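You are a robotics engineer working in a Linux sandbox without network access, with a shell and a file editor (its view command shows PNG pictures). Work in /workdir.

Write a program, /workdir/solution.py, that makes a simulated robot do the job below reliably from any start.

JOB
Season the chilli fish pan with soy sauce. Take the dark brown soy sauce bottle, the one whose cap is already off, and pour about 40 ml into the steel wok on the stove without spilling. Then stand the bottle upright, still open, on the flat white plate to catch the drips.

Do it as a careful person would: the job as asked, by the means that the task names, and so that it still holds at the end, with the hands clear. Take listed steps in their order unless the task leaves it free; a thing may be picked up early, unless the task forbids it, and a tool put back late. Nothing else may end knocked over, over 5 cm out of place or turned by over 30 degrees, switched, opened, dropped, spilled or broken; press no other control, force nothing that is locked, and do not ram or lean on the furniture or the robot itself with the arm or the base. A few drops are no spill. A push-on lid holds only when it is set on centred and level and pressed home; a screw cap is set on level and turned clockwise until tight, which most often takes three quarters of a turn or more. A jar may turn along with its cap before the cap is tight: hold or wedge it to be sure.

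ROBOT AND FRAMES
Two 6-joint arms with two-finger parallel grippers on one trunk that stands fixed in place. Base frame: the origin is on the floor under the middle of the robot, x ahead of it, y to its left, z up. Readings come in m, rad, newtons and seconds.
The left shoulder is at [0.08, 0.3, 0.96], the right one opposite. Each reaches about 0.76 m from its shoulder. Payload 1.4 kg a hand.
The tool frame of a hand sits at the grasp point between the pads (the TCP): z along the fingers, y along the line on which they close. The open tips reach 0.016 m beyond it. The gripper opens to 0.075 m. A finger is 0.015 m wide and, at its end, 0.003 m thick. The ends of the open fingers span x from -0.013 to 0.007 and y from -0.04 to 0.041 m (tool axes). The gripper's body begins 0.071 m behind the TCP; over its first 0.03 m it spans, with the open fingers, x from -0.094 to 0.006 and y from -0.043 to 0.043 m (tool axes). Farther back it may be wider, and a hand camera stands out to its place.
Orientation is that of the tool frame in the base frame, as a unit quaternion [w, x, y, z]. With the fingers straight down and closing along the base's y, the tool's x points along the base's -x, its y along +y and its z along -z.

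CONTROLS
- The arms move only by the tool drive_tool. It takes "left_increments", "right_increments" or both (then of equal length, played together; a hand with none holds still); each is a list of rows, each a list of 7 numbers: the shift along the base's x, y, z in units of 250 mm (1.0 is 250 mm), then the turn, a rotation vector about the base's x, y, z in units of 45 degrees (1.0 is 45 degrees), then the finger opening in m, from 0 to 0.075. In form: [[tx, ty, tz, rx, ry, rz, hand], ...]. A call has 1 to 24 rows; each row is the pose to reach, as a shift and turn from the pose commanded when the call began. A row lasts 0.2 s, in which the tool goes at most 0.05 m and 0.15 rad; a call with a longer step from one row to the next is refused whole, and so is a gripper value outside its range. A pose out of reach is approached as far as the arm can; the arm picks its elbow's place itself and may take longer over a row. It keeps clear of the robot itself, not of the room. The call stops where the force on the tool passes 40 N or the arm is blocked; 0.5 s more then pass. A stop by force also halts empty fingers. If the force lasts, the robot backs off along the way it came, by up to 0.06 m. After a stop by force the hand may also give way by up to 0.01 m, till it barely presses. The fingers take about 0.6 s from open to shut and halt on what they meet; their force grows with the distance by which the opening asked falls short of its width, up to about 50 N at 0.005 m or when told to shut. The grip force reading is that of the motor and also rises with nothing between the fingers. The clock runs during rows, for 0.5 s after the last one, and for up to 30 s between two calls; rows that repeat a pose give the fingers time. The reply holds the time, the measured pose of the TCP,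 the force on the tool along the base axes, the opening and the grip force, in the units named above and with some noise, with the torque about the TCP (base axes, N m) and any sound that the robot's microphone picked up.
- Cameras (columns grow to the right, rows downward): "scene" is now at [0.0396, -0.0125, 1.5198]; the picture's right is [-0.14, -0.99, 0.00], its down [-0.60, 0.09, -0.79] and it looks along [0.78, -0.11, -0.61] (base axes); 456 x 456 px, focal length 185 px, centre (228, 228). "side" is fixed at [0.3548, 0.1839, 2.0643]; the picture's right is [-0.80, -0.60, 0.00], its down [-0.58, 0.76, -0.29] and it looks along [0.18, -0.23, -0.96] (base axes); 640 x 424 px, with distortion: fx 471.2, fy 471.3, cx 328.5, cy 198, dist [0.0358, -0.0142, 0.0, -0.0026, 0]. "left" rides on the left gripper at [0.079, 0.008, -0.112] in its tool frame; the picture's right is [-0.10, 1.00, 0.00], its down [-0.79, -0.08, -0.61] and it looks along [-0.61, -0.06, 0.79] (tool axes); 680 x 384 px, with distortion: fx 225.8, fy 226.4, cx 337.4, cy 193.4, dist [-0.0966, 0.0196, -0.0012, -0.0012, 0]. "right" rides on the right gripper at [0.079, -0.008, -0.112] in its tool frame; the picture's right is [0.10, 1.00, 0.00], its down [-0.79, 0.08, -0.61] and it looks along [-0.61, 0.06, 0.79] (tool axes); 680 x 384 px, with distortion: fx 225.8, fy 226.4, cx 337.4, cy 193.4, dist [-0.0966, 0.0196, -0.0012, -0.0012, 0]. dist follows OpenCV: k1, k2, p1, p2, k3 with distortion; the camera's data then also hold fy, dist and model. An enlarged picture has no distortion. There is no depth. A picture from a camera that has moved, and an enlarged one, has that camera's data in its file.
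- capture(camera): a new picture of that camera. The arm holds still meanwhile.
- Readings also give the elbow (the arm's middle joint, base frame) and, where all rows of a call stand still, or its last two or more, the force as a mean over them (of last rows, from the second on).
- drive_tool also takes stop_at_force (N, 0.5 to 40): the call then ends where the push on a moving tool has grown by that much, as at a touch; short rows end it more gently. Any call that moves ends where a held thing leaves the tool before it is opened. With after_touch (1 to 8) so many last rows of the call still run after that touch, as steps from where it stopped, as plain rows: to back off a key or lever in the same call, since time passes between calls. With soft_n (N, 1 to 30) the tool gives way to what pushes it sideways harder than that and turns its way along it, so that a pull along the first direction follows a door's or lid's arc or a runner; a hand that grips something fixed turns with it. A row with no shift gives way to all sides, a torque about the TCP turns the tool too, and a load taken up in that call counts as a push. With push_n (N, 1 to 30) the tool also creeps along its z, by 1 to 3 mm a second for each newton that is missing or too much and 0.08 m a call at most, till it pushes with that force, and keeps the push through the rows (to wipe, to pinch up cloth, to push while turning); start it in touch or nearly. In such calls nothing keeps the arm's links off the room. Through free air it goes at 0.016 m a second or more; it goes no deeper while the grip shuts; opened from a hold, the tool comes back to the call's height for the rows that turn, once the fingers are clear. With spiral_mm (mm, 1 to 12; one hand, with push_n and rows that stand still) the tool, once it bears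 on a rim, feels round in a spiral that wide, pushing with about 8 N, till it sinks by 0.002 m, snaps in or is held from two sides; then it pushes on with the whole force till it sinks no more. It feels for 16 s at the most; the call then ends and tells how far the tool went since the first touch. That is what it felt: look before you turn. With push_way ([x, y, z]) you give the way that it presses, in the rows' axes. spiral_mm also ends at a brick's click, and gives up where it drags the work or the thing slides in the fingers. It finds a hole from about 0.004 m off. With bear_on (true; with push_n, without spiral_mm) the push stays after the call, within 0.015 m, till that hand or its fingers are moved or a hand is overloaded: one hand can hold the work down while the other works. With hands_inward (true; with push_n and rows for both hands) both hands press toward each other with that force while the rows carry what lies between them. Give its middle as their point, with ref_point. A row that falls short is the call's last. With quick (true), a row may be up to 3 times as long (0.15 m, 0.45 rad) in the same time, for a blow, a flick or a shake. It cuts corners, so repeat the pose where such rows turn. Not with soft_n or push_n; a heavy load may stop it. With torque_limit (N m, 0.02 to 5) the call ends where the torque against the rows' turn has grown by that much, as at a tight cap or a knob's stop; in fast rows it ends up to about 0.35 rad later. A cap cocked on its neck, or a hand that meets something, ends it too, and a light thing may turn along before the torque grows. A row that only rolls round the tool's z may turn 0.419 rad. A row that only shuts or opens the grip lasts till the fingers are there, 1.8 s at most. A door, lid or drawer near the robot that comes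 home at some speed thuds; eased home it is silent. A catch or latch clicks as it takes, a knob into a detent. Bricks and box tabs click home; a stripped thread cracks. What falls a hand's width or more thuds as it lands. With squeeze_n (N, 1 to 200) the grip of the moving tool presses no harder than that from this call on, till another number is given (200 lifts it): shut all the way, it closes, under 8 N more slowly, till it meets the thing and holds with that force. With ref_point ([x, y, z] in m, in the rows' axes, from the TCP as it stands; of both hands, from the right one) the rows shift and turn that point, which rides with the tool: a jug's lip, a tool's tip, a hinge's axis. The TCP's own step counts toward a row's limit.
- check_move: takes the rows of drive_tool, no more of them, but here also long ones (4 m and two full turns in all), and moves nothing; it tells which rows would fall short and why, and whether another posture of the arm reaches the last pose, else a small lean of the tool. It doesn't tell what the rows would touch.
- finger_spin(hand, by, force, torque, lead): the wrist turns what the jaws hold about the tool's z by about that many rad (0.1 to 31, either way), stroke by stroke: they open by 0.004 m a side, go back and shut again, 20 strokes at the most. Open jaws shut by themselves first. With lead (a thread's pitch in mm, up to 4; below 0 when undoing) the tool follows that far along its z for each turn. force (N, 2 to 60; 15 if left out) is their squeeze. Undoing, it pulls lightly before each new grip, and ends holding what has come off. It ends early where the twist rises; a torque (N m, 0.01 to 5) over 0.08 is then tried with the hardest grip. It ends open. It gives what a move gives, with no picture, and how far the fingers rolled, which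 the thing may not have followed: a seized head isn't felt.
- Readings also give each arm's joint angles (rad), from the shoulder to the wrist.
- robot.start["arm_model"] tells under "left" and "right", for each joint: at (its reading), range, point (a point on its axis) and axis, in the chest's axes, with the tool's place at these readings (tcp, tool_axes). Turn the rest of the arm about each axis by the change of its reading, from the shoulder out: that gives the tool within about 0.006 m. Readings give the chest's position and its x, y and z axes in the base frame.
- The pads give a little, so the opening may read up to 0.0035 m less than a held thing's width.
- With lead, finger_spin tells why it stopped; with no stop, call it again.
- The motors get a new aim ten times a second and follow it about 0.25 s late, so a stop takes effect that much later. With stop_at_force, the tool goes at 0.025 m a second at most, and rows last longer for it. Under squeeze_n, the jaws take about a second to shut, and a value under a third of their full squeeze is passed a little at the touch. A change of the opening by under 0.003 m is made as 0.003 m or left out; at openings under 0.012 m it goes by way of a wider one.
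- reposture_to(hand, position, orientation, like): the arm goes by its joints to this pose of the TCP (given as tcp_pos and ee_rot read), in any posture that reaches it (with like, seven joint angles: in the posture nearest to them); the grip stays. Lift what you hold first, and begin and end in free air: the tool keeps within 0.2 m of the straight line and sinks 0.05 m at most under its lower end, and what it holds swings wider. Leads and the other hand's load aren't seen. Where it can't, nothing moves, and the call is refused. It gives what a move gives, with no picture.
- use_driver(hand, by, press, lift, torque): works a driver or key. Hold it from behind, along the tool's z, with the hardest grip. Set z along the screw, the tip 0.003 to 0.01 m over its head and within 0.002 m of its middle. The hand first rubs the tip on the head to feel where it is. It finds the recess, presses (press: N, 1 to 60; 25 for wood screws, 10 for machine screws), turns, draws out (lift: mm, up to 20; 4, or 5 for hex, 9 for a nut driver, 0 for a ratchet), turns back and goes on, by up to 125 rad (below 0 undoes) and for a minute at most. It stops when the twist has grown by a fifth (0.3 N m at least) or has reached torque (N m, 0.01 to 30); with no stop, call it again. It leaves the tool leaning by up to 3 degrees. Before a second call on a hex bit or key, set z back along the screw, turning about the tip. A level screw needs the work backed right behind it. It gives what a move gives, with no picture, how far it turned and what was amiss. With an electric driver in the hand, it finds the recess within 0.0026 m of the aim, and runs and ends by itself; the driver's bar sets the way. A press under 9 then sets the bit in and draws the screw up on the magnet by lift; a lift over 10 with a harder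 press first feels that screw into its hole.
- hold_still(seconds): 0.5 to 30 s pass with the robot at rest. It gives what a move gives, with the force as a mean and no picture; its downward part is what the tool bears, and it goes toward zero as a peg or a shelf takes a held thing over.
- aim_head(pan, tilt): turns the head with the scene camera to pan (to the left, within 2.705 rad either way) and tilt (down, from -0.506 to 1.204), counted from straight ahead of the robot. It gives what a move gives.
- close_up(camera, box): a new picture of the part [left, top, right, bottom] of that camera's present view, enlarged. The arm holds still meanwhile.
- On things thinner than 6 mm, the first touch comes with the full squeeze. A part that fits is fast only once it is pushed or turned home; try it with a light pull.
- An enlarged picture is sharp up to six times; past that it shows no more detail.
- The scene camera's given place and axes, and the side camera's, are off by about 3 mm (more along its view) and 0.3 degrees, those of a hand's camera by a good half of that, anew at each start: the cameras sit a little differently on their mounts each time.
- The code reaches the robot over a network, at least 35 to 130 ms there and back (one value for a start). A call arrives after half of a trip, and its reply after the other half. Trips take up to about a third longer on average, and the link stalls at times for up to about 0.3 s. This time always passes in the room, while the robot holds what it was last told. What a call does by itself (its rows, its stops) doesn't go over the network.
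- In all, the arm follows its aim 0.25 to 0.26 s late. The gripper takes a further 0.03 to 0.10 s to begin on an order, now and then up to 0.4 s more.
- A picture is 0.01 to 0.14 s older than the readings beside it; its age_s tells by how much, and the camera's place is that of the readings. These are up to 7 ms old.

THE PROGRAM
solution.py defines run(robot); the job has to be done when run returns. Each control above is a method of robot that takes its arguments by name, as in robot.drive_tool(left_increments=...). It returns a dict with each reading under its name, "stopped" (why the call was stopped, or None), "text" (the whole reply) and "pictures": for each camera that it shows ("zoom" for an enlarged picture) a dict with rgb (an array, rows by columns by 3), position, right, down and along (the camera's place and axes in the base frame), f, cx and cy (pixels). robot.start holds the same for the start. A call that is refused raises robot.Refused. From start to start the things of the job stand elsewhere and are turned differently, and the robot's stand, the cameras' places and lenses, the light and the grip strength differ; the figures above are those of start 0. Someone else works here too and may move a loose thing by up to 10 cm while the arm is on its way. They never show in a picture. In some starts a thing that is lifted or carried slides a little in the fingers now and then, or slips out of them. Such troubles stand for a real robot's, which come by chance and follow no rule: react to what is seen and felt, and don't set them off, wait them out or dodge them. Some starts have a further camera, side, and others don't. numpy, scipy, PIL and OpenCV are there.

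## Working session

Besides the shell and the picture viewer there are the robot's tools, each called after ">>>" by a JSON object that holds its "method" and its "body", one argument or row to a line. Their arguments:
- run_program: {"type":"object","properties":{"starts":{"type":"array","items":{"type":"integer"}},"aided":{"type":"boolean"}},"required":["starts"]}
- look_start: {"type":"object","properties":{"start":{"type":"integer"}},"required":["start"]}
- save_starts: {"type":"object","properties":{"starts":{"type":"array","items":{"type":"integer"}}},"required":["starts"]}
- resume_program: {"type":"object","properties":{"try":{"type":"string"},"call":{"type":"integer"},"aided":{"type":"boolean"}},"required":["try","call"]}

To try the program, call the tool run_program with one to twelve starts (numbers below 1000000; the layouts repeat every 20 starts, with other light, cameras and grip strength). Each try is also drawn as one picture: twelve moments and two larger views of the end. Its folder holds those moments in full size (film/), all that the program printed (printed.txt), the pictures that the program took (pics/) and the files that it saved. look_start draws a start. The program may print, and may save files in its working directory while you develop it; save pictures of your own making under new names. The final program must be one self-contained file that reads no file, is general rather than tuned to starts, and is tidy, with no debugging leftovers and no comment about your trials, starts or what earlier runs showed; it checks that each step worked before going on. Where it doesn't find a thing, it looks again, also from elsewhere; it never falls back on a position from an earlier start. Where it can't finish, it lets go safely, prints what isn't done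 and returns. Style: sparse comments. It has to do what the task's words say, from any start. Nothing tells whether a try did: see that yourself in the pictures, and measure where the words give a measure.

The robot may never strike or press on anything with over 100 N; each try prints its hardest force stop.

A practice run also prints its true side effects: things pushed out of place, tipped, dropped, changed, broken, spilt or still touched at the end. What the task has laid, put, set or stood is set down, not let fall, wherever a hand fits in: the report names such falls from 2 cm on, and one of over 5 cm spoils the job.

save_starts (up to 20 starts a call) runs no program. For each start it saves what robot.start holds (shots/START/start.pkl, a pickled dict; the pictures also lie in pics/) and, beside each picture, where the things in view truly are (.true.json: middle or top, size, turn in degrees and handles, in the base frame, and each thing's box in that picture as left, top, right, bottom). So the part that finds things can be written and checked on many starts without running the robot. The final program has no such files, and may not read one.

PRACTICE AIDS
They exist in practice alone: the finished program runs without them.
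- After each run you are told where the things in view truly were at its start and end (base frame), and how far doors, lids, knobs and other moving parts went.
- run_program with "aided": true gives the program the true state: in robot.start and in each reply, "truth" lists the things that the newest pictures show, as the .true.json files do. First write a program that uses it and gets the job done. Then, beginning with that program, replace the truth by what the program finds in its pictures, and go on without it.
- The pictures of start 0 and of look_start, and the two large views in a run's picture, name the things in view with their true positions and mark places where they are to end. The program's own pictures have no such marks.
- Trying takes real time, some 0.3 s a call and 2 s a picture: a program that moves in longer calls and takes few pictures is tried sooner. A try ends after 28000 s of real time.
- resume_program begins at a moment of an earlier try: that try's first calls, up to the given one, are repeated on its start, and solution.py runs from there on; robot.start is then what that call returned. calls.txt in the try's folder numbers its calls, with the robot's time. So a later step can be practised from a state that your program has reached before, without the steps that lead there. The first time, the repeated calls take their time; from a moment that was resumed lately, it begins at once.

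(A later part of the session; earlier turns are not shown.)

View /workdir/dev/scenes0.png

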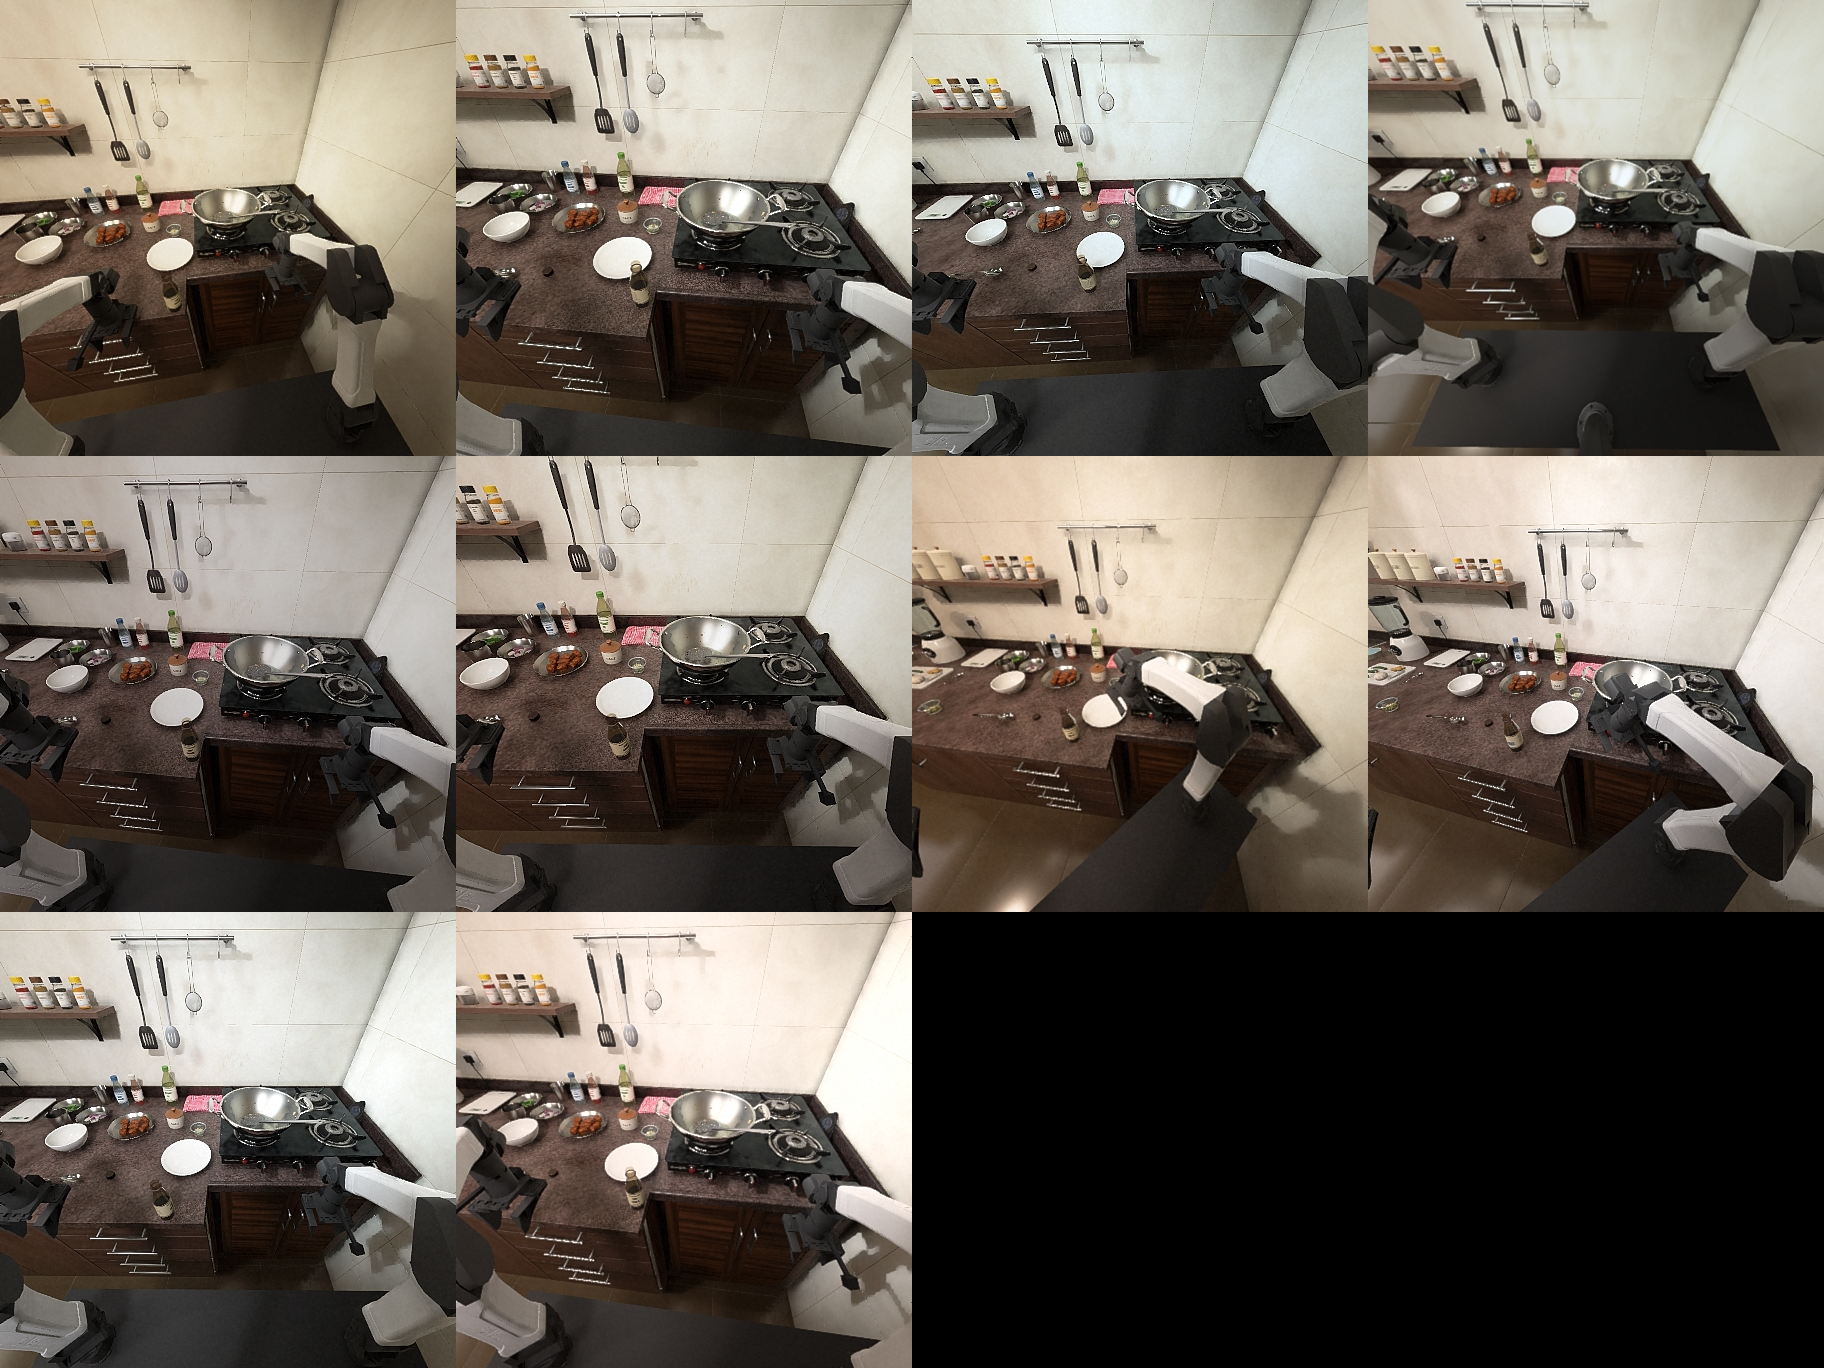

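View /workdir/dev/scenes1.png

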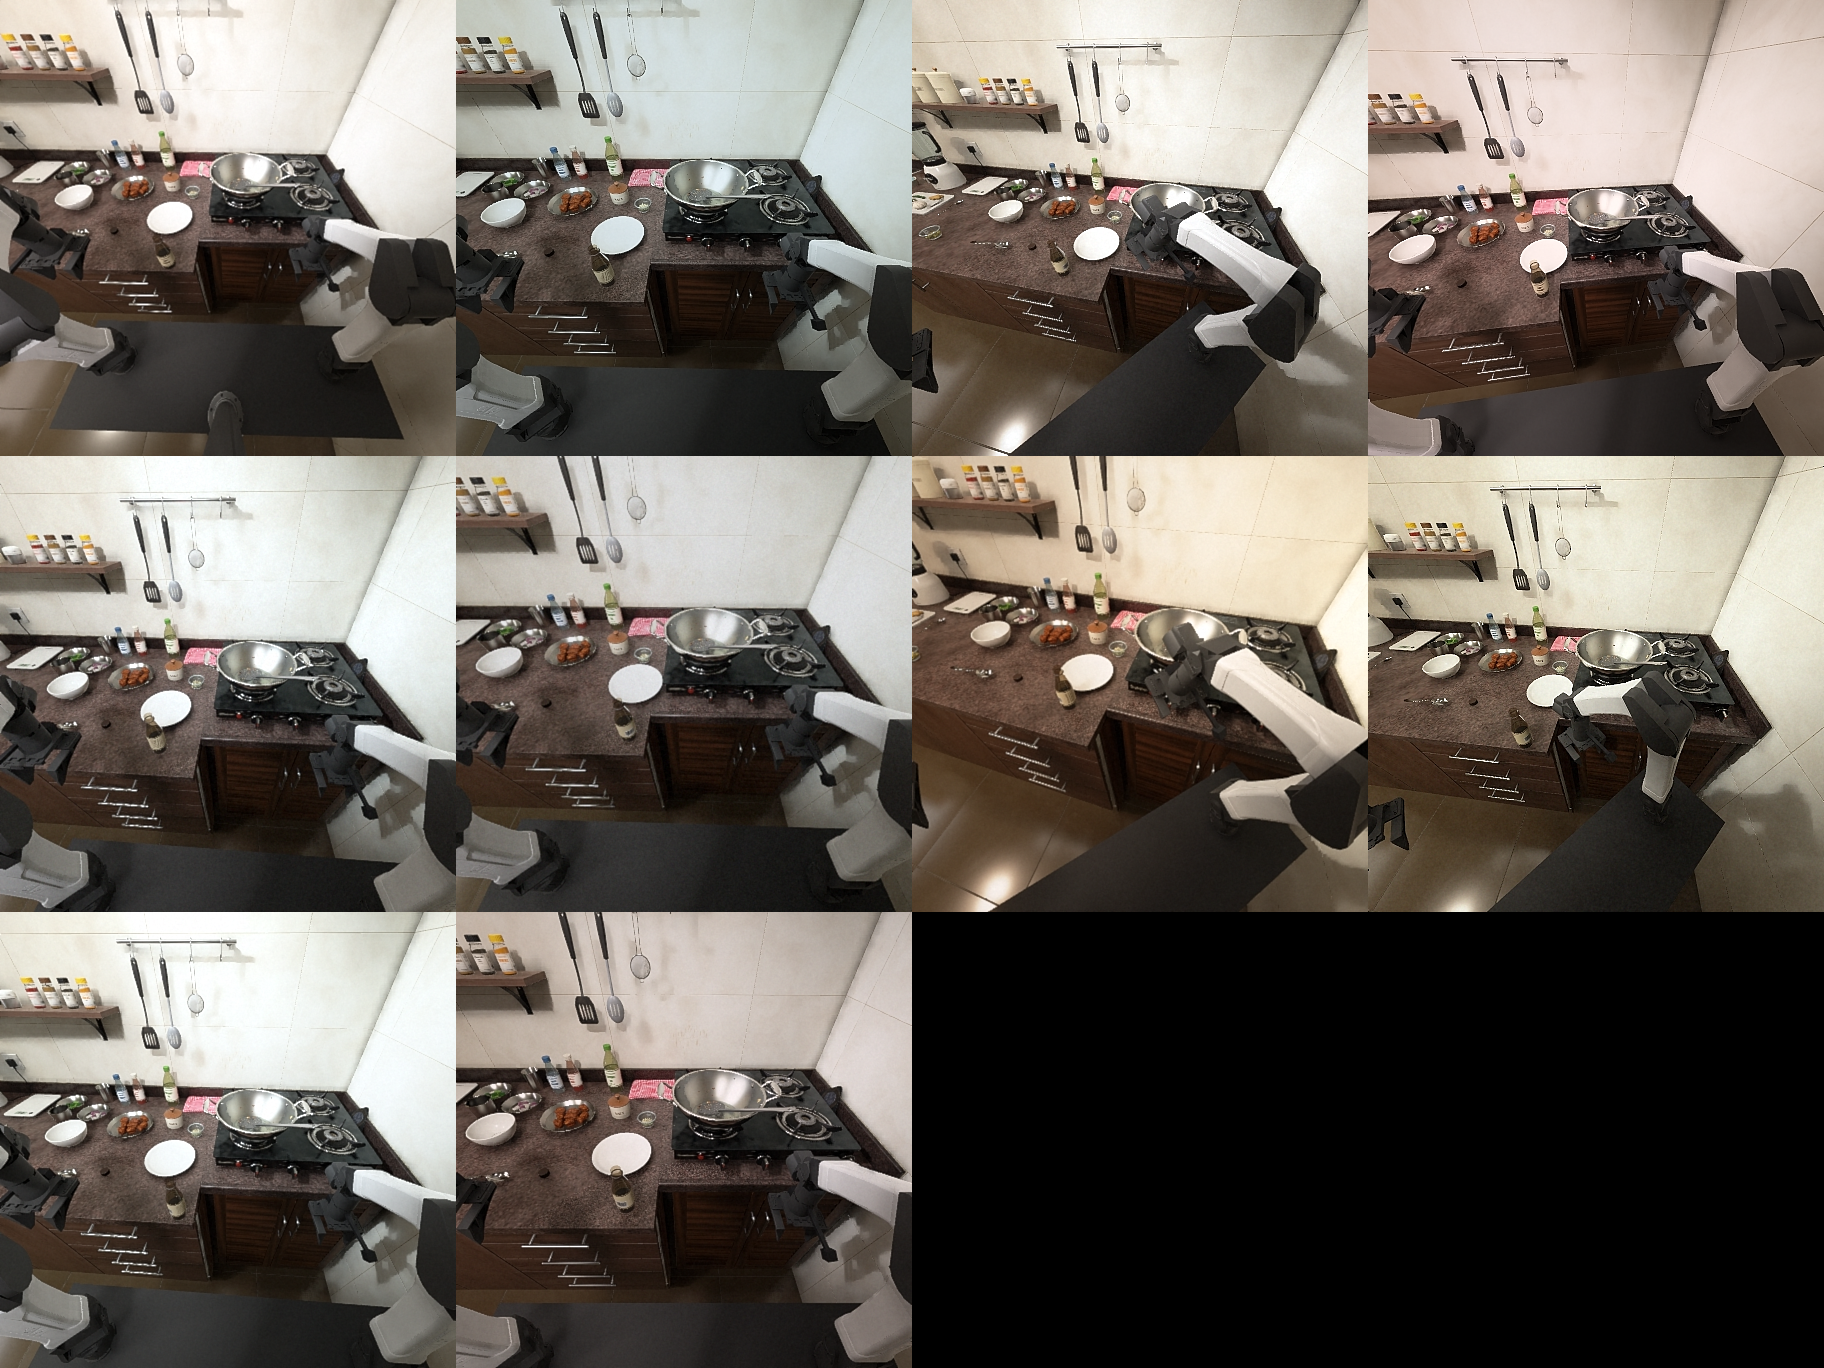

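```bash
cd /workdir; python3 - <<'E'
from PIL import Image
import pickle, numpy as np
W=Image.new('RGB',(480*4,320*5))
for s in range(20):
    im=Image.open(f'/workdir/shots/{s}/pics/000_side.png')
    im.thumbnail((480,320))
    W.paste(im,((s%4)*480,(s//4)*320))
    d=pickle.load(open(f'shots/{s}/start.pkl','rb'))
    P=d['pictures']
    print(s,'side',P['side']['position'],P['side']['along'],P['side']['f'],P['side']['rgb'].shape,'scene',P['scene']['position'],P['scene']['f'],P['scene']['rgb'].shape,'dist' in P['scene'],'hand',P['left']['f'],P['left']['rgb'].shape)
W.save('dev/sides.png')
E
```

```text
0 side [0.3548 0.1839 2.0643] [ 0.1767 -0.2332 -0.9563] 471.2 (424, 640, 3) scene [ 0.0396 -0.0125  1.5198] 185.2 (456, 456, 3) False hand 225.8 (384, 680, 3)
1 side [0.4312 0.0382 2.1381] [ 4.590e-02 -2.000e-04 -9.989e-01] 512.7 (424, 640, 3) scene [0.0391 0.0074 1.5172] 229.7 (456, 456, 3) False hand 225.8 (384, 680, 3)
2 side [0.5645 0.4167 2.0858] [-0.0904 -0.4247 -0.9008] 578.5 (424, 640, 3) scene [ 0.0379 -0.0031  1.5141] 183.5 (456, 456, 3) False hand 225.8 (384, 680, 3)
3 side [0.3931 0.0769 2.1324] [ 0.0947 -0.037  -0.9948] 432.6 (424, 640, 3) scene [3.2800e-02 5.0000e-04 1.5049e+00] 173.1 (456, 456, 3) False hand 225.8 (384, 680, 3)
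4 side [0.1452 0.1044 2.0776] [ 0.3496 -0.083  -0.9332] 455.5 (424, 640, 3) scene [0.0386 0.008  1.5163] 213.7 (456, 456, 3) False hand 225.8 (384, 680, 3)
5 side [0.334  0.0606 2.1216] [ 0.1233 -0.0329 -0.9918] 428.0 (424, 640, 3) scene [3.640e-02 5.000e-04 1.511e+00] 225.8 (456, 456, 3) False hand 225.8 (384, 680, 3)
6 side [ 0.5984 -0.0613  2.158 ] [-0.2238 -0.2275 -0.9477] 599.1 (424, 640, 3) scene [ 0.0219 -0.0525  1.5183] 174.1 (456, 456, 3) False hand 225.8 (384, 680, 3)
7 side [ 0.5068 -0.1158  2.1732] [-0.098  -0.145  -0.9846] 550.4 (424, 640, 3) scene [ 0.0288 -0.0463  1.5234] 192.6 (456, 456, 3) False hand 225.8 (384, 680, 3)
8 side [0.4385 0.1894 2.1484] [ 9.000e-04 -1.853e-01 -9.827e-01] 599.1 (424, 640, 3) scene [3.7600e-02 8.0000e-04 1.5135e+00] 197.3 (456, 456, 3) False hand 225.8 (384, 680, 3)
9 side [0.5254 0.1924 2.1316] [-0.0154 -0.1146 -0.9933] 599.1 (424, 640, 3) scene [0.0382 0.0099 1.5159] 213.5 (456, 456, 3) False hand 225.8 (384, 680, 3)
10 side [0.4947 0.1973 2.1245] [-0.0231 -0.1398 -0.9899] 566.2 (424, 640, 3) scene [0.0314 0.0016 1.5029] 174.0 (456, 456, 3) False hand 225.8 (384, 680, 3)
11 side [0.4231 0.1225 2.1321] [ 0.0903 -0.0787 -0.9928] 428.0 (424, 640, 3) scene [3.5600e-02 1.3000e-03 1.5094e+00] 209.3 (456, 456, 3) False hand 225.8 (384, 680, 3)
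12 side [ 0.595  -0.1812  2.1616] [-0.1935 -0.1115 -0.9747] 599.1 (424, 640, 3) scene [ 0.0231 -0.0475  1.5139] 182.1 (456, 456, 3) False hand 225.8 (384, 680, 3)
13 side [0.431  0.109  2.1371] [ 0.0522 -0.1834 -0.9817] 589.0 (424, 640, 3) scene [ 0.039  -0.0107  1.5178] 182.5 (456, 456, 3) False hand 225.8 (384, 680, 3)
14 side [0.39   0.3217 2.1059] [ 0.0598 -0.2619 -0.9632] 517.3 (424, 640, 3) scene [0.0394 0.0049 1.5175] 199.8 (456, 456, 3) False hand 225.8 (384, 680, 3)
15 side [0.2973 0.0664 2.1188] [ 0.1721 -0.0398 -0.9843] 456.4 (424, 640, 3) scene [0.0346 0.0018 1.5079] 214.9 (456, 456, 3) False hand 225.8 (384, 680, 3)
16 side [ 0.5741 -0.0332  2.1343] [-0.1334 -0.2018 -0.9703] 558.3 (424, 640, 3) scene [ 0.0251 -0.0388  1.5085] 227.0 (456, 456, 3) False hand 225.8 (384, 680, 3)
17 side [ 0.5581 -0.0488  2.2096] [-0.1598 -0.2179 -0.9628] 599.1 (424, 640, 3) scene [ 0.02   -0.0522  1.5145] 196.6 (456, 456, 3) False hand 225.8 (384, 680, 3)
18 side [0.3793 0.1734 2.1233] [ 0.1291 -0.157  -0.9791] 478.0 (424, 640, 3) scene [0.0383 0.005  1.515 ] 200.9 (456, 456, 3) False hand 225.8 (384, 680, 3)
19 side [0.37   0.0329 2.1352] [ 0.0931 -0.0186 -0.9955] 436.1 (424, 640, 3) scene [ 3.6300e-02 -3.0000e-04  1.5108e+00] 229.9 (456, 456, 3) False hand 225.8 (384, 680, 3)
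```

View /workdir/dev/sides.png

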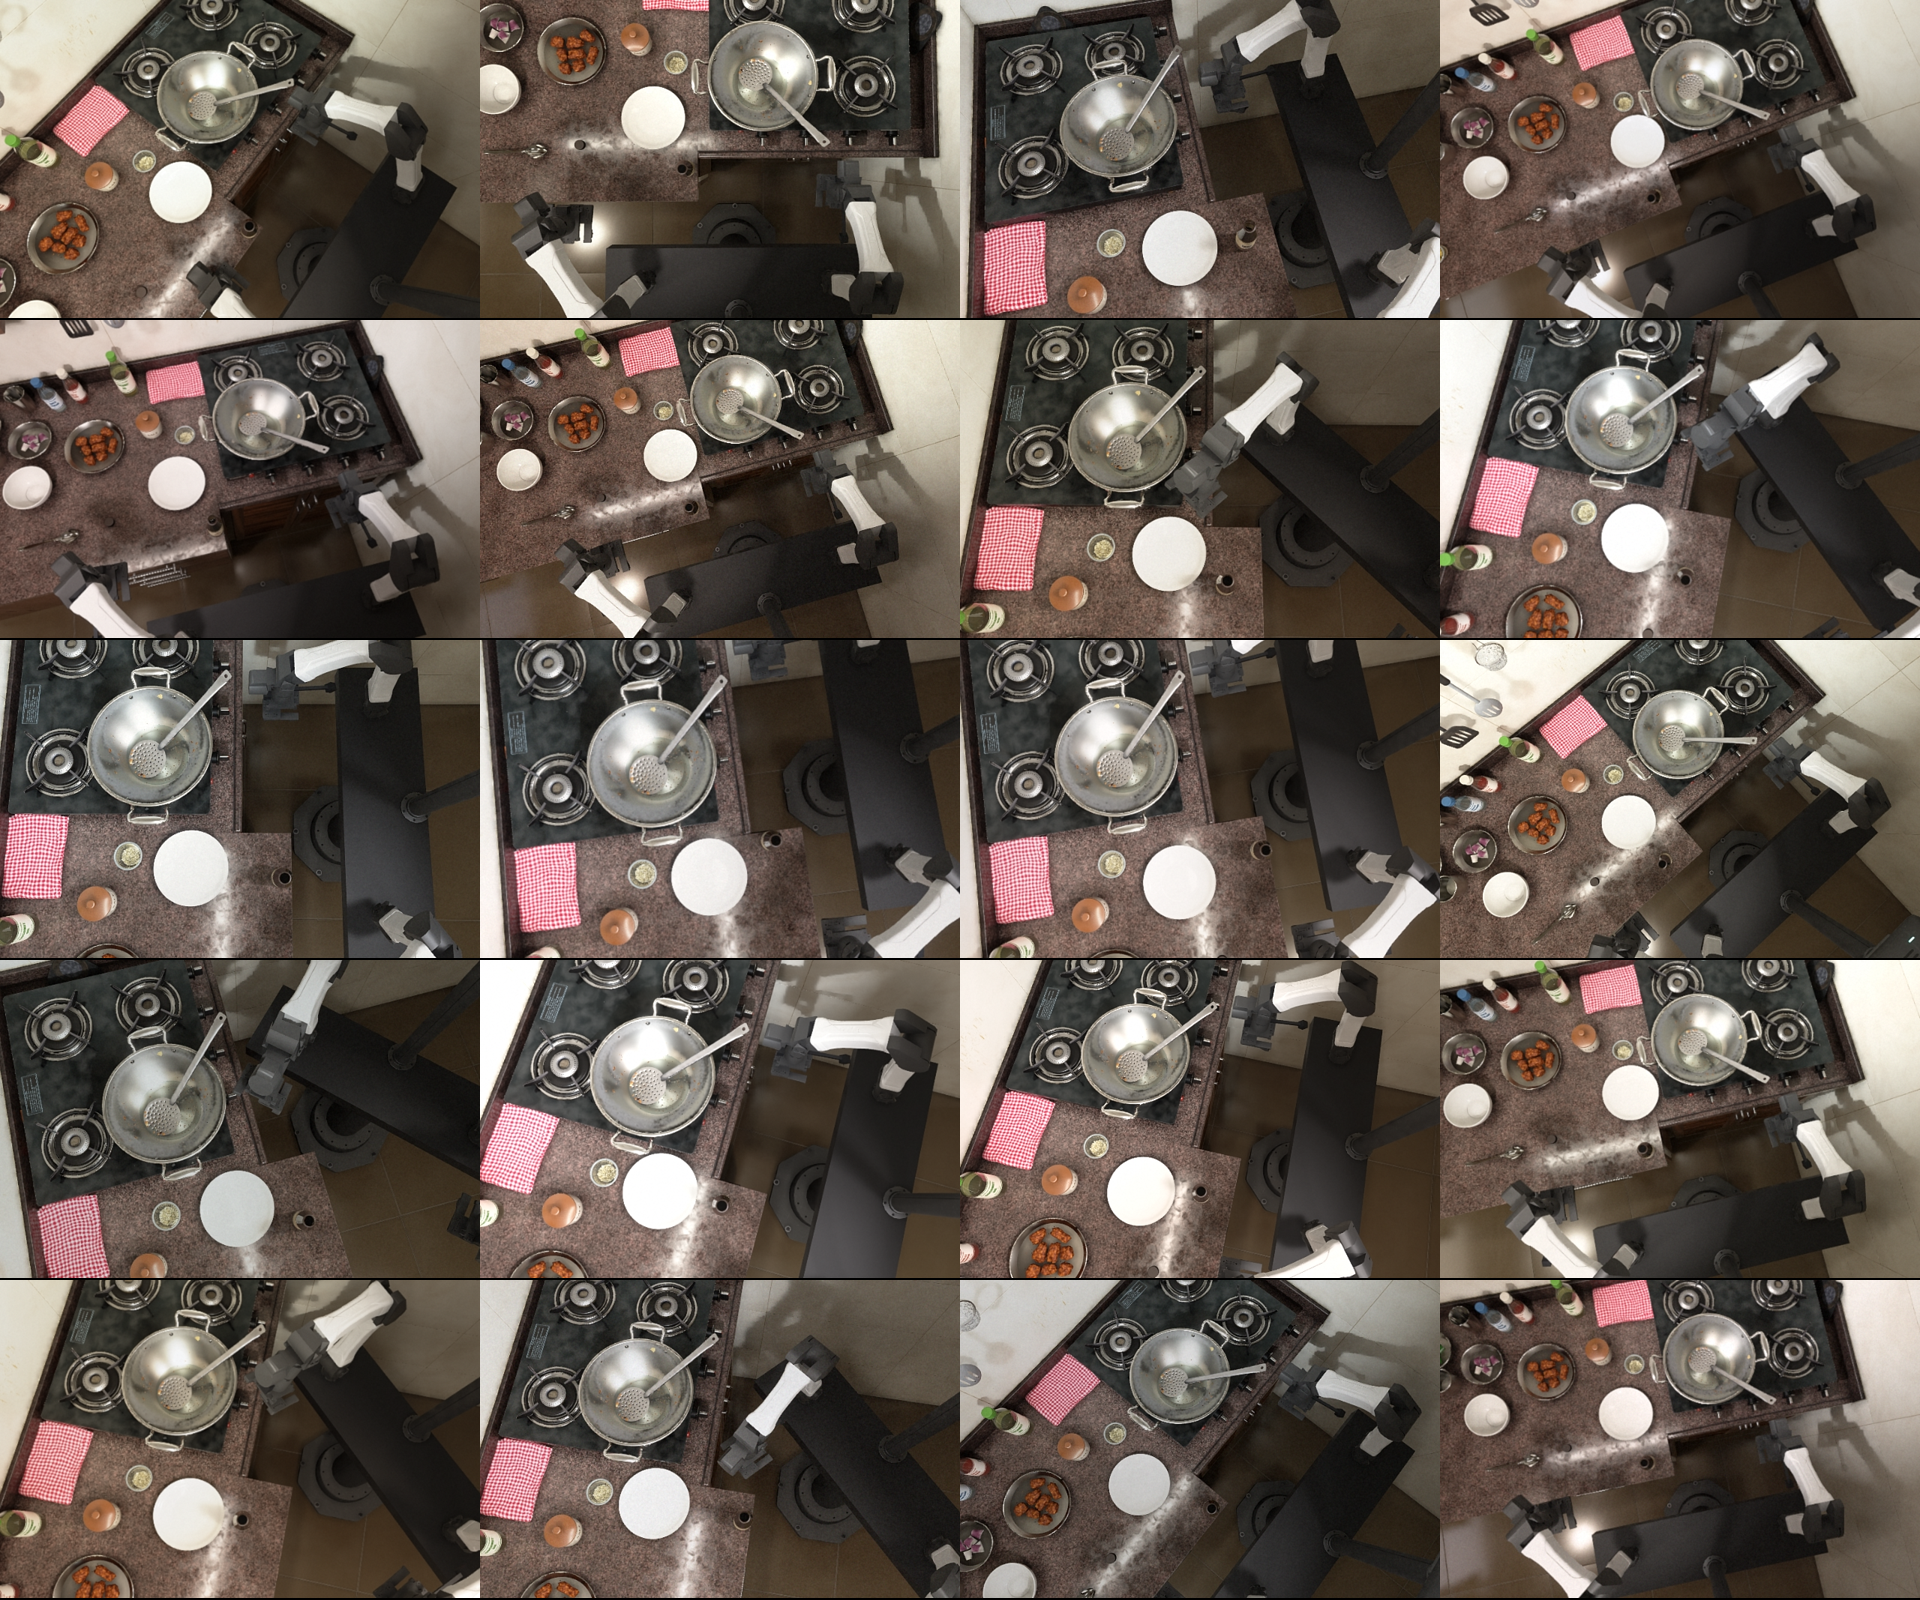

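```bash
cd /workdir; cat > solution.py <<'E'
import numpy as np, pickle, json
def proj(p,X):
    d=np.array(X)-p['position']
    z=d@p['along']
    return p['cx']+p['f']*(d@p['right'])/z, p['cy']+p['f']*(d@p['down'])/z
def run(robot):
    s=robot.start
    print([a for a in dir(robot) if not a.startswith('_')])
    print(json.dumps(s['truth'])[:3000])
    tr=s['truth']
    T={t['name']:t for t in (tr if isinstance(tr,list) else tr['things'])}
    p=s['pictures']['scene']
    for n,h in (('soy sauce bottle',38),('soy sauce bottle',25),('steel kadai',65),('serving plate',40)):
        u,v=proj(p,T[n]['centre'])
        r=robot.close_up(camera='scene',box=[int(u-h),int(v-h),int(u+h),int(v+h)])
        z=r['pictures']['zoom']
        print(r['text'])
        print({k:(v.shape if k=='rgb' else v) for k,v in z.items()})
    r=robot.hold_still(seconds=1)
    print(r['text'], list(r))
    r=robot.check_move(left_increments=[[0,0,0.4,0,0,0,0.075],[0,0,0.4,0,-2,0,0.075]])
    print(r)
    r=robot.drive_tool(left_increments=[[0,0,0.1,0,0,0,0.075],[0,0,0.2,0,0,0,0.075]])
    print(r['text'], list(r), list(r['pictures']))
E
```

```text
(no output)
```

>>> {"method": "run_program", "body": {
  "starts": [1,2,3],
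  "aided": true
}}

```text
start 1: the program ran to its end; ended at 3 s after 7 calls; force stops 0; side effects: none; picture: runs/002_start1/film.png
truly, at the start (base frame, m): soy sauce bottle middle [0.424, 0.162, 0.994], turned 2.0 degrees; steel kadai middle [0.672, -0.06, 1.076], turned -89.0 degrees; serving plate middle [0.584, 0.268, 0.92], turned 168.0 degrees; back right burner knob middle [0.522, -0.338, 0.954], turned to 0.0 degrees (shut 0.0, open 170.0); back left burner knob middle [0.522, -0.205, 0.954], turned to 0.0 degrees (shut 0.0, open 170.0); front right burner knob middle [0.522, -0.471, 0.954], turned to 0.0 degrees (shut 0.0, open 170.0); bottle cap middle [0.5, 0.5, 0.918], turned -90.0 degrees; front left burner knob middle [0.522, -0.072, 0.954], turned to 0.0 degrees (shut 0.0, open 170.0); tablespoon middle [0.48, 0.7, 0.919], turned -90.0 degrees; igniter button middle [0.54, -0.007, 0.951], slid to -0.0 (shut 0.0, open 0.006); pan support middle [0.667, -0.375, 1.012], turned -41.0 degrees; small burner head middle [0.667, -0.375, 1.008], turned -40.0 degrees; top drawer unit drawer middle [0.562, 0.435, 0.779], slid to 0.0 (shut 0.0, open 0.475); steel skimmer middle [0.608, -0.115, 1.103], turned -142.0 degrees
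truly, at the end (base frame, m): soy sauce bottle middle [0.424, 0.162, 0.994], turned 2.0 degrees; steel kadai middle [0.672, -0.06, 1.076], turned -89.0 degrees; serving plate middle [0.584, 0.268, 0.92], turned 168.0 degrees; back right burner knob middle [0.522, -0.338, 0.954], turned to 0.0 degrees (shut 0.0, open 170.0); back left burner knob middle [0.522, -0.205, 0.954], turned to 0.0 degrees (shut 0.0, open 170.0); front right burner knob middle [0.522, -0.471, 0.954], turned to 0.0 degrees (shut 0.0, open 170.0); bottle cap middle [0.5, 0.5, 0.918], turned -90.0 degrees; front left burner knob middle [0.522, -0.072, 0.954], turned to 0.0 degrees (shut 0.0, open 170.0); tablespoon middle [0.48, 0.7, 0.919], turned -90.0 degrees; igniter button middle [0.54, -0.007, 0.951], slid to -0.0 (shut 0.0, open 0.006); pan support middle [0.667, -0.375, 1.012], turned -41.0 degrees; small burner head middle [0.667, -0.375, 1.008], turned -40.0 degrees; top drawer unit drawer middle [0.562, 0.435, 0.779], slid to 0.0 (shut 0.0, open 0.475); steel skimmer middle [0.608, -0.115, 1.103], turned -142.0 degrees
truly, parts that move: back right burner knob turns from 0 (shut) to 170 (open) degrees: 0 at the start, 0 to 0 on the way, 0 at the end; back left burner knob turns from 0 (shut) to 170 (open) degrees: 0 at the start, 0 to 0 on the way, 0 at the end; front right burner knob turns from 0 (shut) to 170 (open) degrees: 0 at the start, 0 to 0 on the way, 0 at the end; front left burner knob turns from 0 (shut) to 170 (open) degrees: 0 at the start, 0 to 0 on the way, 0 at the end; igniter button slides from 0 (shut) to 6 (open) mm: -0 at the start, -0 to -0 on the way, -0 at the end; top drawer unit drawer slides from 0 (shut) to 475 (open) mm: 0 at the start, 0 to 0 on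 the way, 0 at the end
on', 'centre': [0.48, 0.7, 0.919], 'size': [0.204, 0.042, 0.018], 'yaw': -90.0, 'tilt': 0, 'foot_top_z': [0.91, 0.928], 'handles': [[0.48, 0.728, 0.919]]}, {'name': 'igniter button', 'centre': [0.54, -0.007, 0.951], 'handles': [[0.535, -0.007, 0.951]], 'moves': 'slides', 'axis': [1.0, 0.0, 0.0], 'now': -0.0, 'shut_open': [0.0, 0.006]}, {'name': 'pan support', 'centre': [0.667, -0.375, 1.012], 'size': [0.226, 0.226, 0.039], 'yaw': -41.0, 'tilt': 0, 'foot_top_z': [0.993, 1.032]}, {'name': 'small burner head', 'centre': [0.667, -0.375, 1.008], 'size': [0.068, 0.068, 0.017], 'yaw': -40.0, 'tilt': 0, 'foot_top_z': [1.0, 1.017]}, {'name': 'top drawer unit drawer', 'centre': [0.562, 0.435, 0.779], 'handles': [[0.317, 0.435, 0.797]], 'moves': 'slides', 'axis': [-1.0, 0.0, 0.0], 'now': 0.0, 'shut_open': [0.0, 0.475]}, {'name': 'steel skimmer', 'centre': [0.608, -0.115, 1.103], 'size': [0.341, 0.097, 0.105], 'yaw': -142.0, 'tilt': 10, 'foot_top_z': [1.022, 1.185], 'handles': [[0.532, -0.174, 1.146]]}], 'pictures': {}}
clock: 2.7
left_tcp_pos: [0.2381, 0.4609, 1.0344]
left_ee_rot: [0.003, -0.002, 1.0, -0.001]
left_ft_force: [-0.7, 0.0, -1.3]
left_wrist_torque: [0.02, -0.03, 0.0]
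left_finger_gap: 0.0751
left_grasp_force: 0.1
left_joint angles: [-0.632, 0.023, 0.0, 1.585, 1.529, 1.566, -0.628]
left_elbow: [0.081, 0.3152, 1.224]
left hand out of reach, approached as far as the arm can: row 1 (row 1: joint 4 at its end (1 is at the shoulder); short by 0.024 m and 0.0 rad)
right_tcp_pos: [0.3068, -0.2976, 0.8845]
right_ee_rot: [0.003, -0.004, 1.0, 0.006]
right_ft_force: [-0.8, 0.0, -0.8]
right_wrist_torque: [-0.02, -0.03, 0.03]
right_finger_gap: 0.0751
right_grasp_force: 0.1
right_joint angles: [0.002, 0.138, 0.0, 2.065, 0.932, 1.559, -0.005]
right_elbow: [0.117, -0.3001, 1.221]
left joints allow a turn about the tool's z of: [1.047, -2.618]
chest position: [-0.0003, -0.0, 0.9599]
chest axes: [[1.0, 0.0, 0.0], [0.0, 1.0, 0.0], [0.0, 0.0, 1.0]]
head pan, tilt: [0.086, 0.688] ['stopped', 'text', 'clock', 'left_tcp_pos', 'left_ee_rot', 'left_ft_force', 'left_wrist_torque', 'left_finger_gap', 'left_grasp_force', 'left_joint angles', 'left_elbow', 'left hand out of reach, approached as far as the arm can', 'right_tcp_pos', 'right_ee_rot', 'right_ft_force', 'right_wrist_torque', 'right_finger_gap', 'right_grasp_force', 'right_joint angles', 'right_elbow', "left joints allow a turn about the tool's z of", 'chest position', 'chest axes', 'head pan, tilt', 'truth', 'pictures'] []

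start 2: the program ran to its end; ended at 3 s after 7 calls; force stops 0; side effects: none; picture: runs/002_start2/film.png
truly, at the start (base frame, m): soy sauce bottle middle [0.406, 0.158, 0.994], turned 43.0 degrees; steel kadai middle [0.672, -0.16, 1.076], turned -89.0 degrees; serving plate middle [0.58, 0.139, 0.92], turned -171.0 degrees; back left burner knob middle [0.522, -0.305, 0.954], turned to 0.0 degrees (shut 0.0, open 170.0); front left burner knob middle [0.522, -0.172, 0.954], turned to 0.0 degrees (shut 0.0, open 170.0); back right burner knob middle [0.522, -0.438, 0.954], turned to 0.0 degrees (shut 0.0, open 170.0); tablespoon middle [0.48, 0.6, 0.919], turned -90.0 degrees; bottle cap middle [0.5, 0.4, 0.918], turned -90.0 degrees; igniter button middle [0.54, -0.107, 0.951], slid to -0.0 (shut 0.0, open 0.006); front right burner knob middle [0.522, -0.571, 0.954], turned to 0.0 degrees (shut 0.0, open 170.0); steel skimmer middle [0.608, -0.215, 1.103], turned -142.0 degrees; pan support middle [0.672, -0.16, 1.012], turned -43.0 degrees; large burner head middle [0.672, -0.16, 1.008], turned -15.0 degrees; pan support middle [0.667, -0.475, 1.012], turned -41.0 degrees; small burner head middle [0.667, -0.475, 1.008], turned -40.0 degrees; top drawer unit drawer middle [0.562, 0.335, 0.779], slid to 0.0 (shut 0.0, open 0.475)
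truly, at the end (base frame, m): soy sauce bottle middle [0.406, 0.158, 0.994], turned 43.0 degrees; steel kadai middle [0.672, -0.16, 1.076], turned -89.0 degrees; serving plate middle [0.58, 0.139, 0.92], turned -171.0 degrees; back left burner knob middle [0.522, -0.305, 0.954], turned to 0.0 degrees (shut 0.0, open 170.0); front left burner knob middle [0.522, -0.172, 0.954], turned to 0.0 degrees (shut 0.0, open 170.0); back right burner knob middle [0.522, -0.438, 0.954], turned to 0.0 degrees (shut 0.0, open 170.0); tablespoon middle [0.48, 0.6, 0.919], turned -90.0 degrees; bottle cap middle [0.5, 0.4, 0.918], turned -90.0 degrees; igniter button middle [0.54, -0.107, 0.951], slid to -0.0 (shut 0.0, open 0.006); front right burner knob middle [0.522, -0.571, 0.954], turned to 0.0 degrees (shut 0.0, open 170.0); steel skimmer middle [0.608, -0.215, 1.103], turned -142.0 degrees; pan support middle [0.672, -0.16, 1.012], turned -43.0 degrees; large burner head middle [0.672, -0.16, 1.008], turned -15.0 degrees; pan support middle [0.667, -0.475, 1.012], turned -41.0 degrees; small burner head middle [0.667, -0.475, 1.008], turned -40.0 degrees; top drawer unit drawer middle [0.562, 0.335, 0.779], slid to 0.0 (shut 0.0, open 0.475)
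truly, parts that move: back left burner knob turns from 0 (shut) to 170 (open) degrees: 0 at the start, 0 to 0 on the way, 0 at the end; front left burner knob turns from 0 (shut) to 170 (open) degrees: 0 at the start, 0 to 0 on the way, 0 at the end; back right burner knob turns from 0 (shut) to 170 (open) degrees: 0 at the start, 0 to 0 on the way, 0 at the end; igniter button slides from 0 (shut) to 6 (open) mm: -0 at the start, -0 to -0 on the way, -0 at the end; front right burner knob turns from 0 (shut) to 170 (open) degrees: 0 at the start, 0 to 0 on the way, 0 at the end; top drawer unit drawer slides from 0 (shut) to 475 (open) mm: 0 at the start, 0 to 0 on the way, 0 at the end
 -0.571, 0.954], 'now': 0.0, 'shut_open': [0.0, 170.0]}, {'name': 'steel skimmer', 'centre': [0.608, -0.215, 1.103], 'size': [0.341, 0.097, 0.105], 'yaw': -142.0, 'tilt': 10, 'foot_top_z': [1.022, 1.185], 'handles': [[0.532, -0.274, 1.146]]}, {'name': 'pan support', 'centre': [0.672, -0.16, 1.012], 'size': [0.226, 0.226, 0.039], 'yaw': -43.0, 'tilt': 0, 'foot_top_z': [0.993, 1.032]}, {'name': 'large burner head', 'centre': [0.672, -0.16, 1.008], 'size': [0.078, 0.078, 0.017], 'yaw': -15.0, 'tilt': 0, 'foot_top_z': [1.0, 1.017]}, {'name': 'pan support', 'centre': [0.667, -0.475, 1.012], 'size': [0.226, 0.226, 0.039], 'yaw': -41.0, 'tilt': 0, 'foot_top_z': [0.993, 1.032]}, {'name': 'small burner head', 'centre': [0.667, -0.475, 1.008], 'size': [0.068, 0.068, 0.017], 'yaw': -40.0, 'tilt': 0, 'foot_top_z': [1.0, 1.017]}, {'name': 'top drawer unit drawer', 'centre': [0.562, 0.335, 0.779], 'handles': [[0.317, 0.335, 0.797]], 'moves': 'slides', 'axis': [-1.0, 0.0, 0.0], 'now': 0.0, 'shut_open': [0.0, 0.475]}], 'pictures': {}}
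clock: 2.6
left_tcp_pos: [0.2362, 0.4616, 1.0336]
left_ee_rot: [-0.003, -0.002, 1.0, 0.001]
left_ft_force: [-0.2, -0.3, 0.8]
left_wrist_torque: [0.01, -0.01, 0.01]
left_finger_gap: 0.0751
left_grasp_force: 0.0
left_joint angles: [-0.63, 0.026, 0.0, 1.585, 1.532, 1.576, -0.627]
left_elbow: [0.0822, 0.316, 1.2241]
left hand out of reach, approached as far as the arm can: row 1 (row 1: joint 4 at its end (1 is at the shoulder); short by 0.025 m and 0.0 rad)
right_tcp_pos: [0.3053, -0.3004, 0.8843]
right_ee_rot: [0.0, -0.005, 1.0, -0.005]
right_ft_force: [0.1, 0.1, 0.3]
right_wrist_torque: [0.01, -0.02, 0.0]
right_finger_gap: 0.0751
right_grasp_force: 0.0
right_joint angles: [0.007, 0.14, 0.0, 2.066, 0.937, 1.581, -0.005]
right_elbow: [0.1168, -0.3, 1.221]
left joints allow a turn about the tool's z of: [1.047, -2.443]
chest position: [-0.0, -0.0, 0.96]
chest axes: [[1.0, 0.0, 0.0], [0.0, 1.0, 0.0], [0.0, 0.0, 1.0]]
head pan, tilt: [-0.037, 0.724] ['stopped', 'text', 'clock', 'left_tcp_pos', 'left_ee_rot', 'left_ft_force', 'left_wrist_torque', 'left_finger_gap', 'left_grasp_force', 'left_joint angles', 'left_elbow', 'left hand out of reach, approached as far as the arm can', 'right_tcp_pos', 'right_ee_rot', 'right_ft_force', 'right_wrist_torque', 'right_finger_gap', 'right_grasp_force', 'right_joint angles', 'right_elbow', "left joints allow a turn about the tool's z of", 'chest position', 'chest axes', 'head pan, tilt', 'truth', 'pictures'] []

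start 3: the program ran to its end; ended at 3 s after 7 calls; force stops 0; side effects: none; picture: runs/002_start3/film.png
truly, at the start (base frame, m): soy sauce bottle middle [0.386, 0.211, 0.994], turned 86.0 degrees; steel kadai middle [0.672, -0.06, 1.076], turned -89.0 degrees; serving plate middle [0.6, 0.2, 0.92], turned -90.0 degrees; back right burner knob middle [0.522, -0.338, 0.954], turned to 0.0 degrees (shut 0.0, open 170.0); back left burner knob middle [0.522, -0.205, 0.954], turned to 0.0 degrees (shut 0.0, open 170.0); front right burner knob middle [0.522, -0.471, 0.954], turned to 0.0 degrees (shut 0.0, open 170.0); bottle cap middle [0.5, 0.5, 0.918], turned -90.0 degrees; front left burner knob middle [0.522, -0.072, 0.954], turned to 0.0 degrees (shut 0.0, open 170.0); tablespoon middle [0.48, 0.7, 0.919], turned -90.0 degrees; igniter button middle [0.54, -0.007, 0.951], slid to -0.0 (shut 0.0, open 0.006); pan support middle [0.667, -0.375, 1.012], turned -41.0 degrees; small burner head middle [0.667, -0.375, 1.008], turned -40.0 degrees; top drawer unit drawer middle [0.562, 0.435, 0.779], slid to 0.0 (shut 0.0, open 0.475); steel skimmer middle [0.608, -0.115, 1.103], turned -142.0 degrees
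truly, at the end (base frame, m): soy sauce bottle middle [0.386, 0.211, 0.994], turned 86.0 degrees; steel kadai middle [0.672, -0.06, 1.076], turned -89.0 degrees; serving plate middle [0.6, 0.2, 0.92], turned -90.0 degrees; back right burner knob middle [0.522, -0.338, 0.954], turned to 0.0 degrees (shut 0.0, open 170.0); back left burner knob middle [0.522, -0.205, 0.954], turned to 0.0 degrees (shut 0.0, open 170.0); front right burner knob middle [0.522, -0.471, 0.954], turned to 0.0 degrees (shut 0.0, open 170.0); bottle cap middle [0.5, 0.5, 0.918], turned -90.0 degrees; front left burner knob middle [0.522, -0.072, 0.954], turned to 0.0 degrees (shut 0.0, open 170.0); tablespoon middle [0.48, 0.7, 0.919], turned -90.0 degrees; igniter button middle [0.54, -0.007, 0.951], slid to -0.0 (shut 0.0, open 0.006); pan support middle [0.667, -0.375, 1.012], turned -41.0 degrees; small burner head middle [0.667, -0.375, 1.008], turned -40.0 degrees; top drawer unit drawer middle [0.562, 0.435, 0.779], slid to 0.0 (shut 0.0, open 0.475); steel skimmer middle [0.608, -0.115, 1.103], turned -142.0 degrees
truly, parts that move: back right burner knob turns from 0 (shut) to 170 (open) degrees: 0 at the start, 0 to 0 on the way, 0 at the end; back left burner knob turns from 0 (shut) to 170 (open) degrees: 0 at the start, 0 to 0 on the way, 0 at the end; front right burner knob turns from 0 (shut) to 170 (open) degrees: 0 at the start, 0 to 0 on the way, 0 at the end; front left burner knob turns from 0 (shut) to 170 (open) degrees: 0 at the start, 0 to 0 on the way, 0 at the end; igniter button slides from 0 (shut) to 6 (open) mm: -0 at the start, -0 to -0 on the way, -0 at the end; top drawer unit drawer slides from 0 (shut) to 475 (open) mm: 0 at the start, 0 to 0 on the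 way, 0 at the end
poon', 'centre': [0.48, 0.7, 0.919], 'size': [0.204, 0.042, 0.018], 'yaw': -90.0, 'tilt': 0, 'foot_top_z': [0.91, 0.928], 'handles': [[0.48, 0.728, 0.919]]}, {'name': 'igniter button', 'centre': [0.54, -0.007, 0.951], 'handles': [[0.535, -0.007, 0.951]], 'moves': 'slides', 'axis': [1.0, 0.0, 0.0], 'now': -0.0, 'shut_open': [0.0, 0.006]}, {'name': 'pan support', 'centre': [0.667, -0.375, 1.012], 'size': [0.226, 0.226, 0.039], 'yaw': -41.0, 'tilt': 0, 'foot_top_z': [0.993, 1.032]}, {'name': 'small burner head', 'centre': [0.667, -0.375, 1.008], 'size': [0.068, 0.068, 0.017], 'yaw': -40.0, 'tilt': 0, 'foot_top_z': [1.0, 1.017]}, {'name': 'top drawer unit drawer', 'centre': [0.562, 0.435, 0.779], 'handles': [[0.317, 0.435, 0.797]], 'moves': 'slides', 'axis': [-1.0, 0.0, 0.0], 'now': 0.0, 'shut_open': [0.0, 0.475]}, {'name': 'steel skimmer', 'centre': [0.608, -0.115, 1.103], 'size': [0.341, 0.097, 0.105], 'yaw': -142.0, 'tilt': 10, 'foot_top_z': [1.022, 1.185], 'handles': [[0.532, -0.174, 1.146]]}], 'pictures': {}}
clock: 3.0
left_tcp_pos: [0.2377, 0.4605, 1.0345]
left_ee_rot: [0.003, -0.003, 1.0, -0.002]
left_ft_force: [-1.0, -0.5, -1.2]
left_wrist_torque: [0.03, 0.01, -0.02]
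left_finger_gap: 0.075
left_grasp_force: 0.0
left_joint angles: [-0.63, 0.024, 0.0, 1.583, 1.531, 1.566, -0.625]
left_elbow: [0.0809, 0.316, 1.2241]
left hand out of reach, approached as far as the arm can: row 1 (row 1: joint 4 at its end (1 is at the shoulder); short by 0.024 m and 0.0 rad)
right_tcp_pos: [0.3065, -0.2978, 0.8843]
right_ee_rot: [0.002, -0.004, 1.0, 0.003]
right_ft_force: [-0.8, -0.5, -0.4]
right_wrist_torque: [0.01, 0.0, 0.03]
right_finger_gap: 0.075
right_grasp_force: 0.0
right_joint angles: [0.005, 0.14, 0.0, 2.065, 0.934, 1.564, -0.003]
right_elbow: [0.1171, -0.3001, 1.2211]
left joints allow a turn about the tool's z of: [1.047, -2.443]
chest position: [0.0002, 0.0001, 0.96]
chest axes: [[1.0, 0.0, 0.0], [0.0, 1.0, 0.0], [0.0, 0.0, 1.0]]
head pan, tilt: [0.007, 0.838] ['stopped', 'text', 'clock', 'left_tcp_pos', 'left_ee_rot', 'left_ft_force', 'left_wrist_torque', 'left_finger_gap', 'left_grasp_force', 'left_joint angles', 'left_elbow', 'left hand out of reach, approached as far as the arm can', 'right_tcp_pos', 'right_ee_rot', 'right_ft_force', 'right_wrist_torque', 'right_finger_gap', 'right_grasp_force', 'right_joint angles', 'right_elbow', "left joints allow a turn about the tool's z of", 'chest position', 'chest axes', 'head pan, tilt', 'truth', 'pictures'] []
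```

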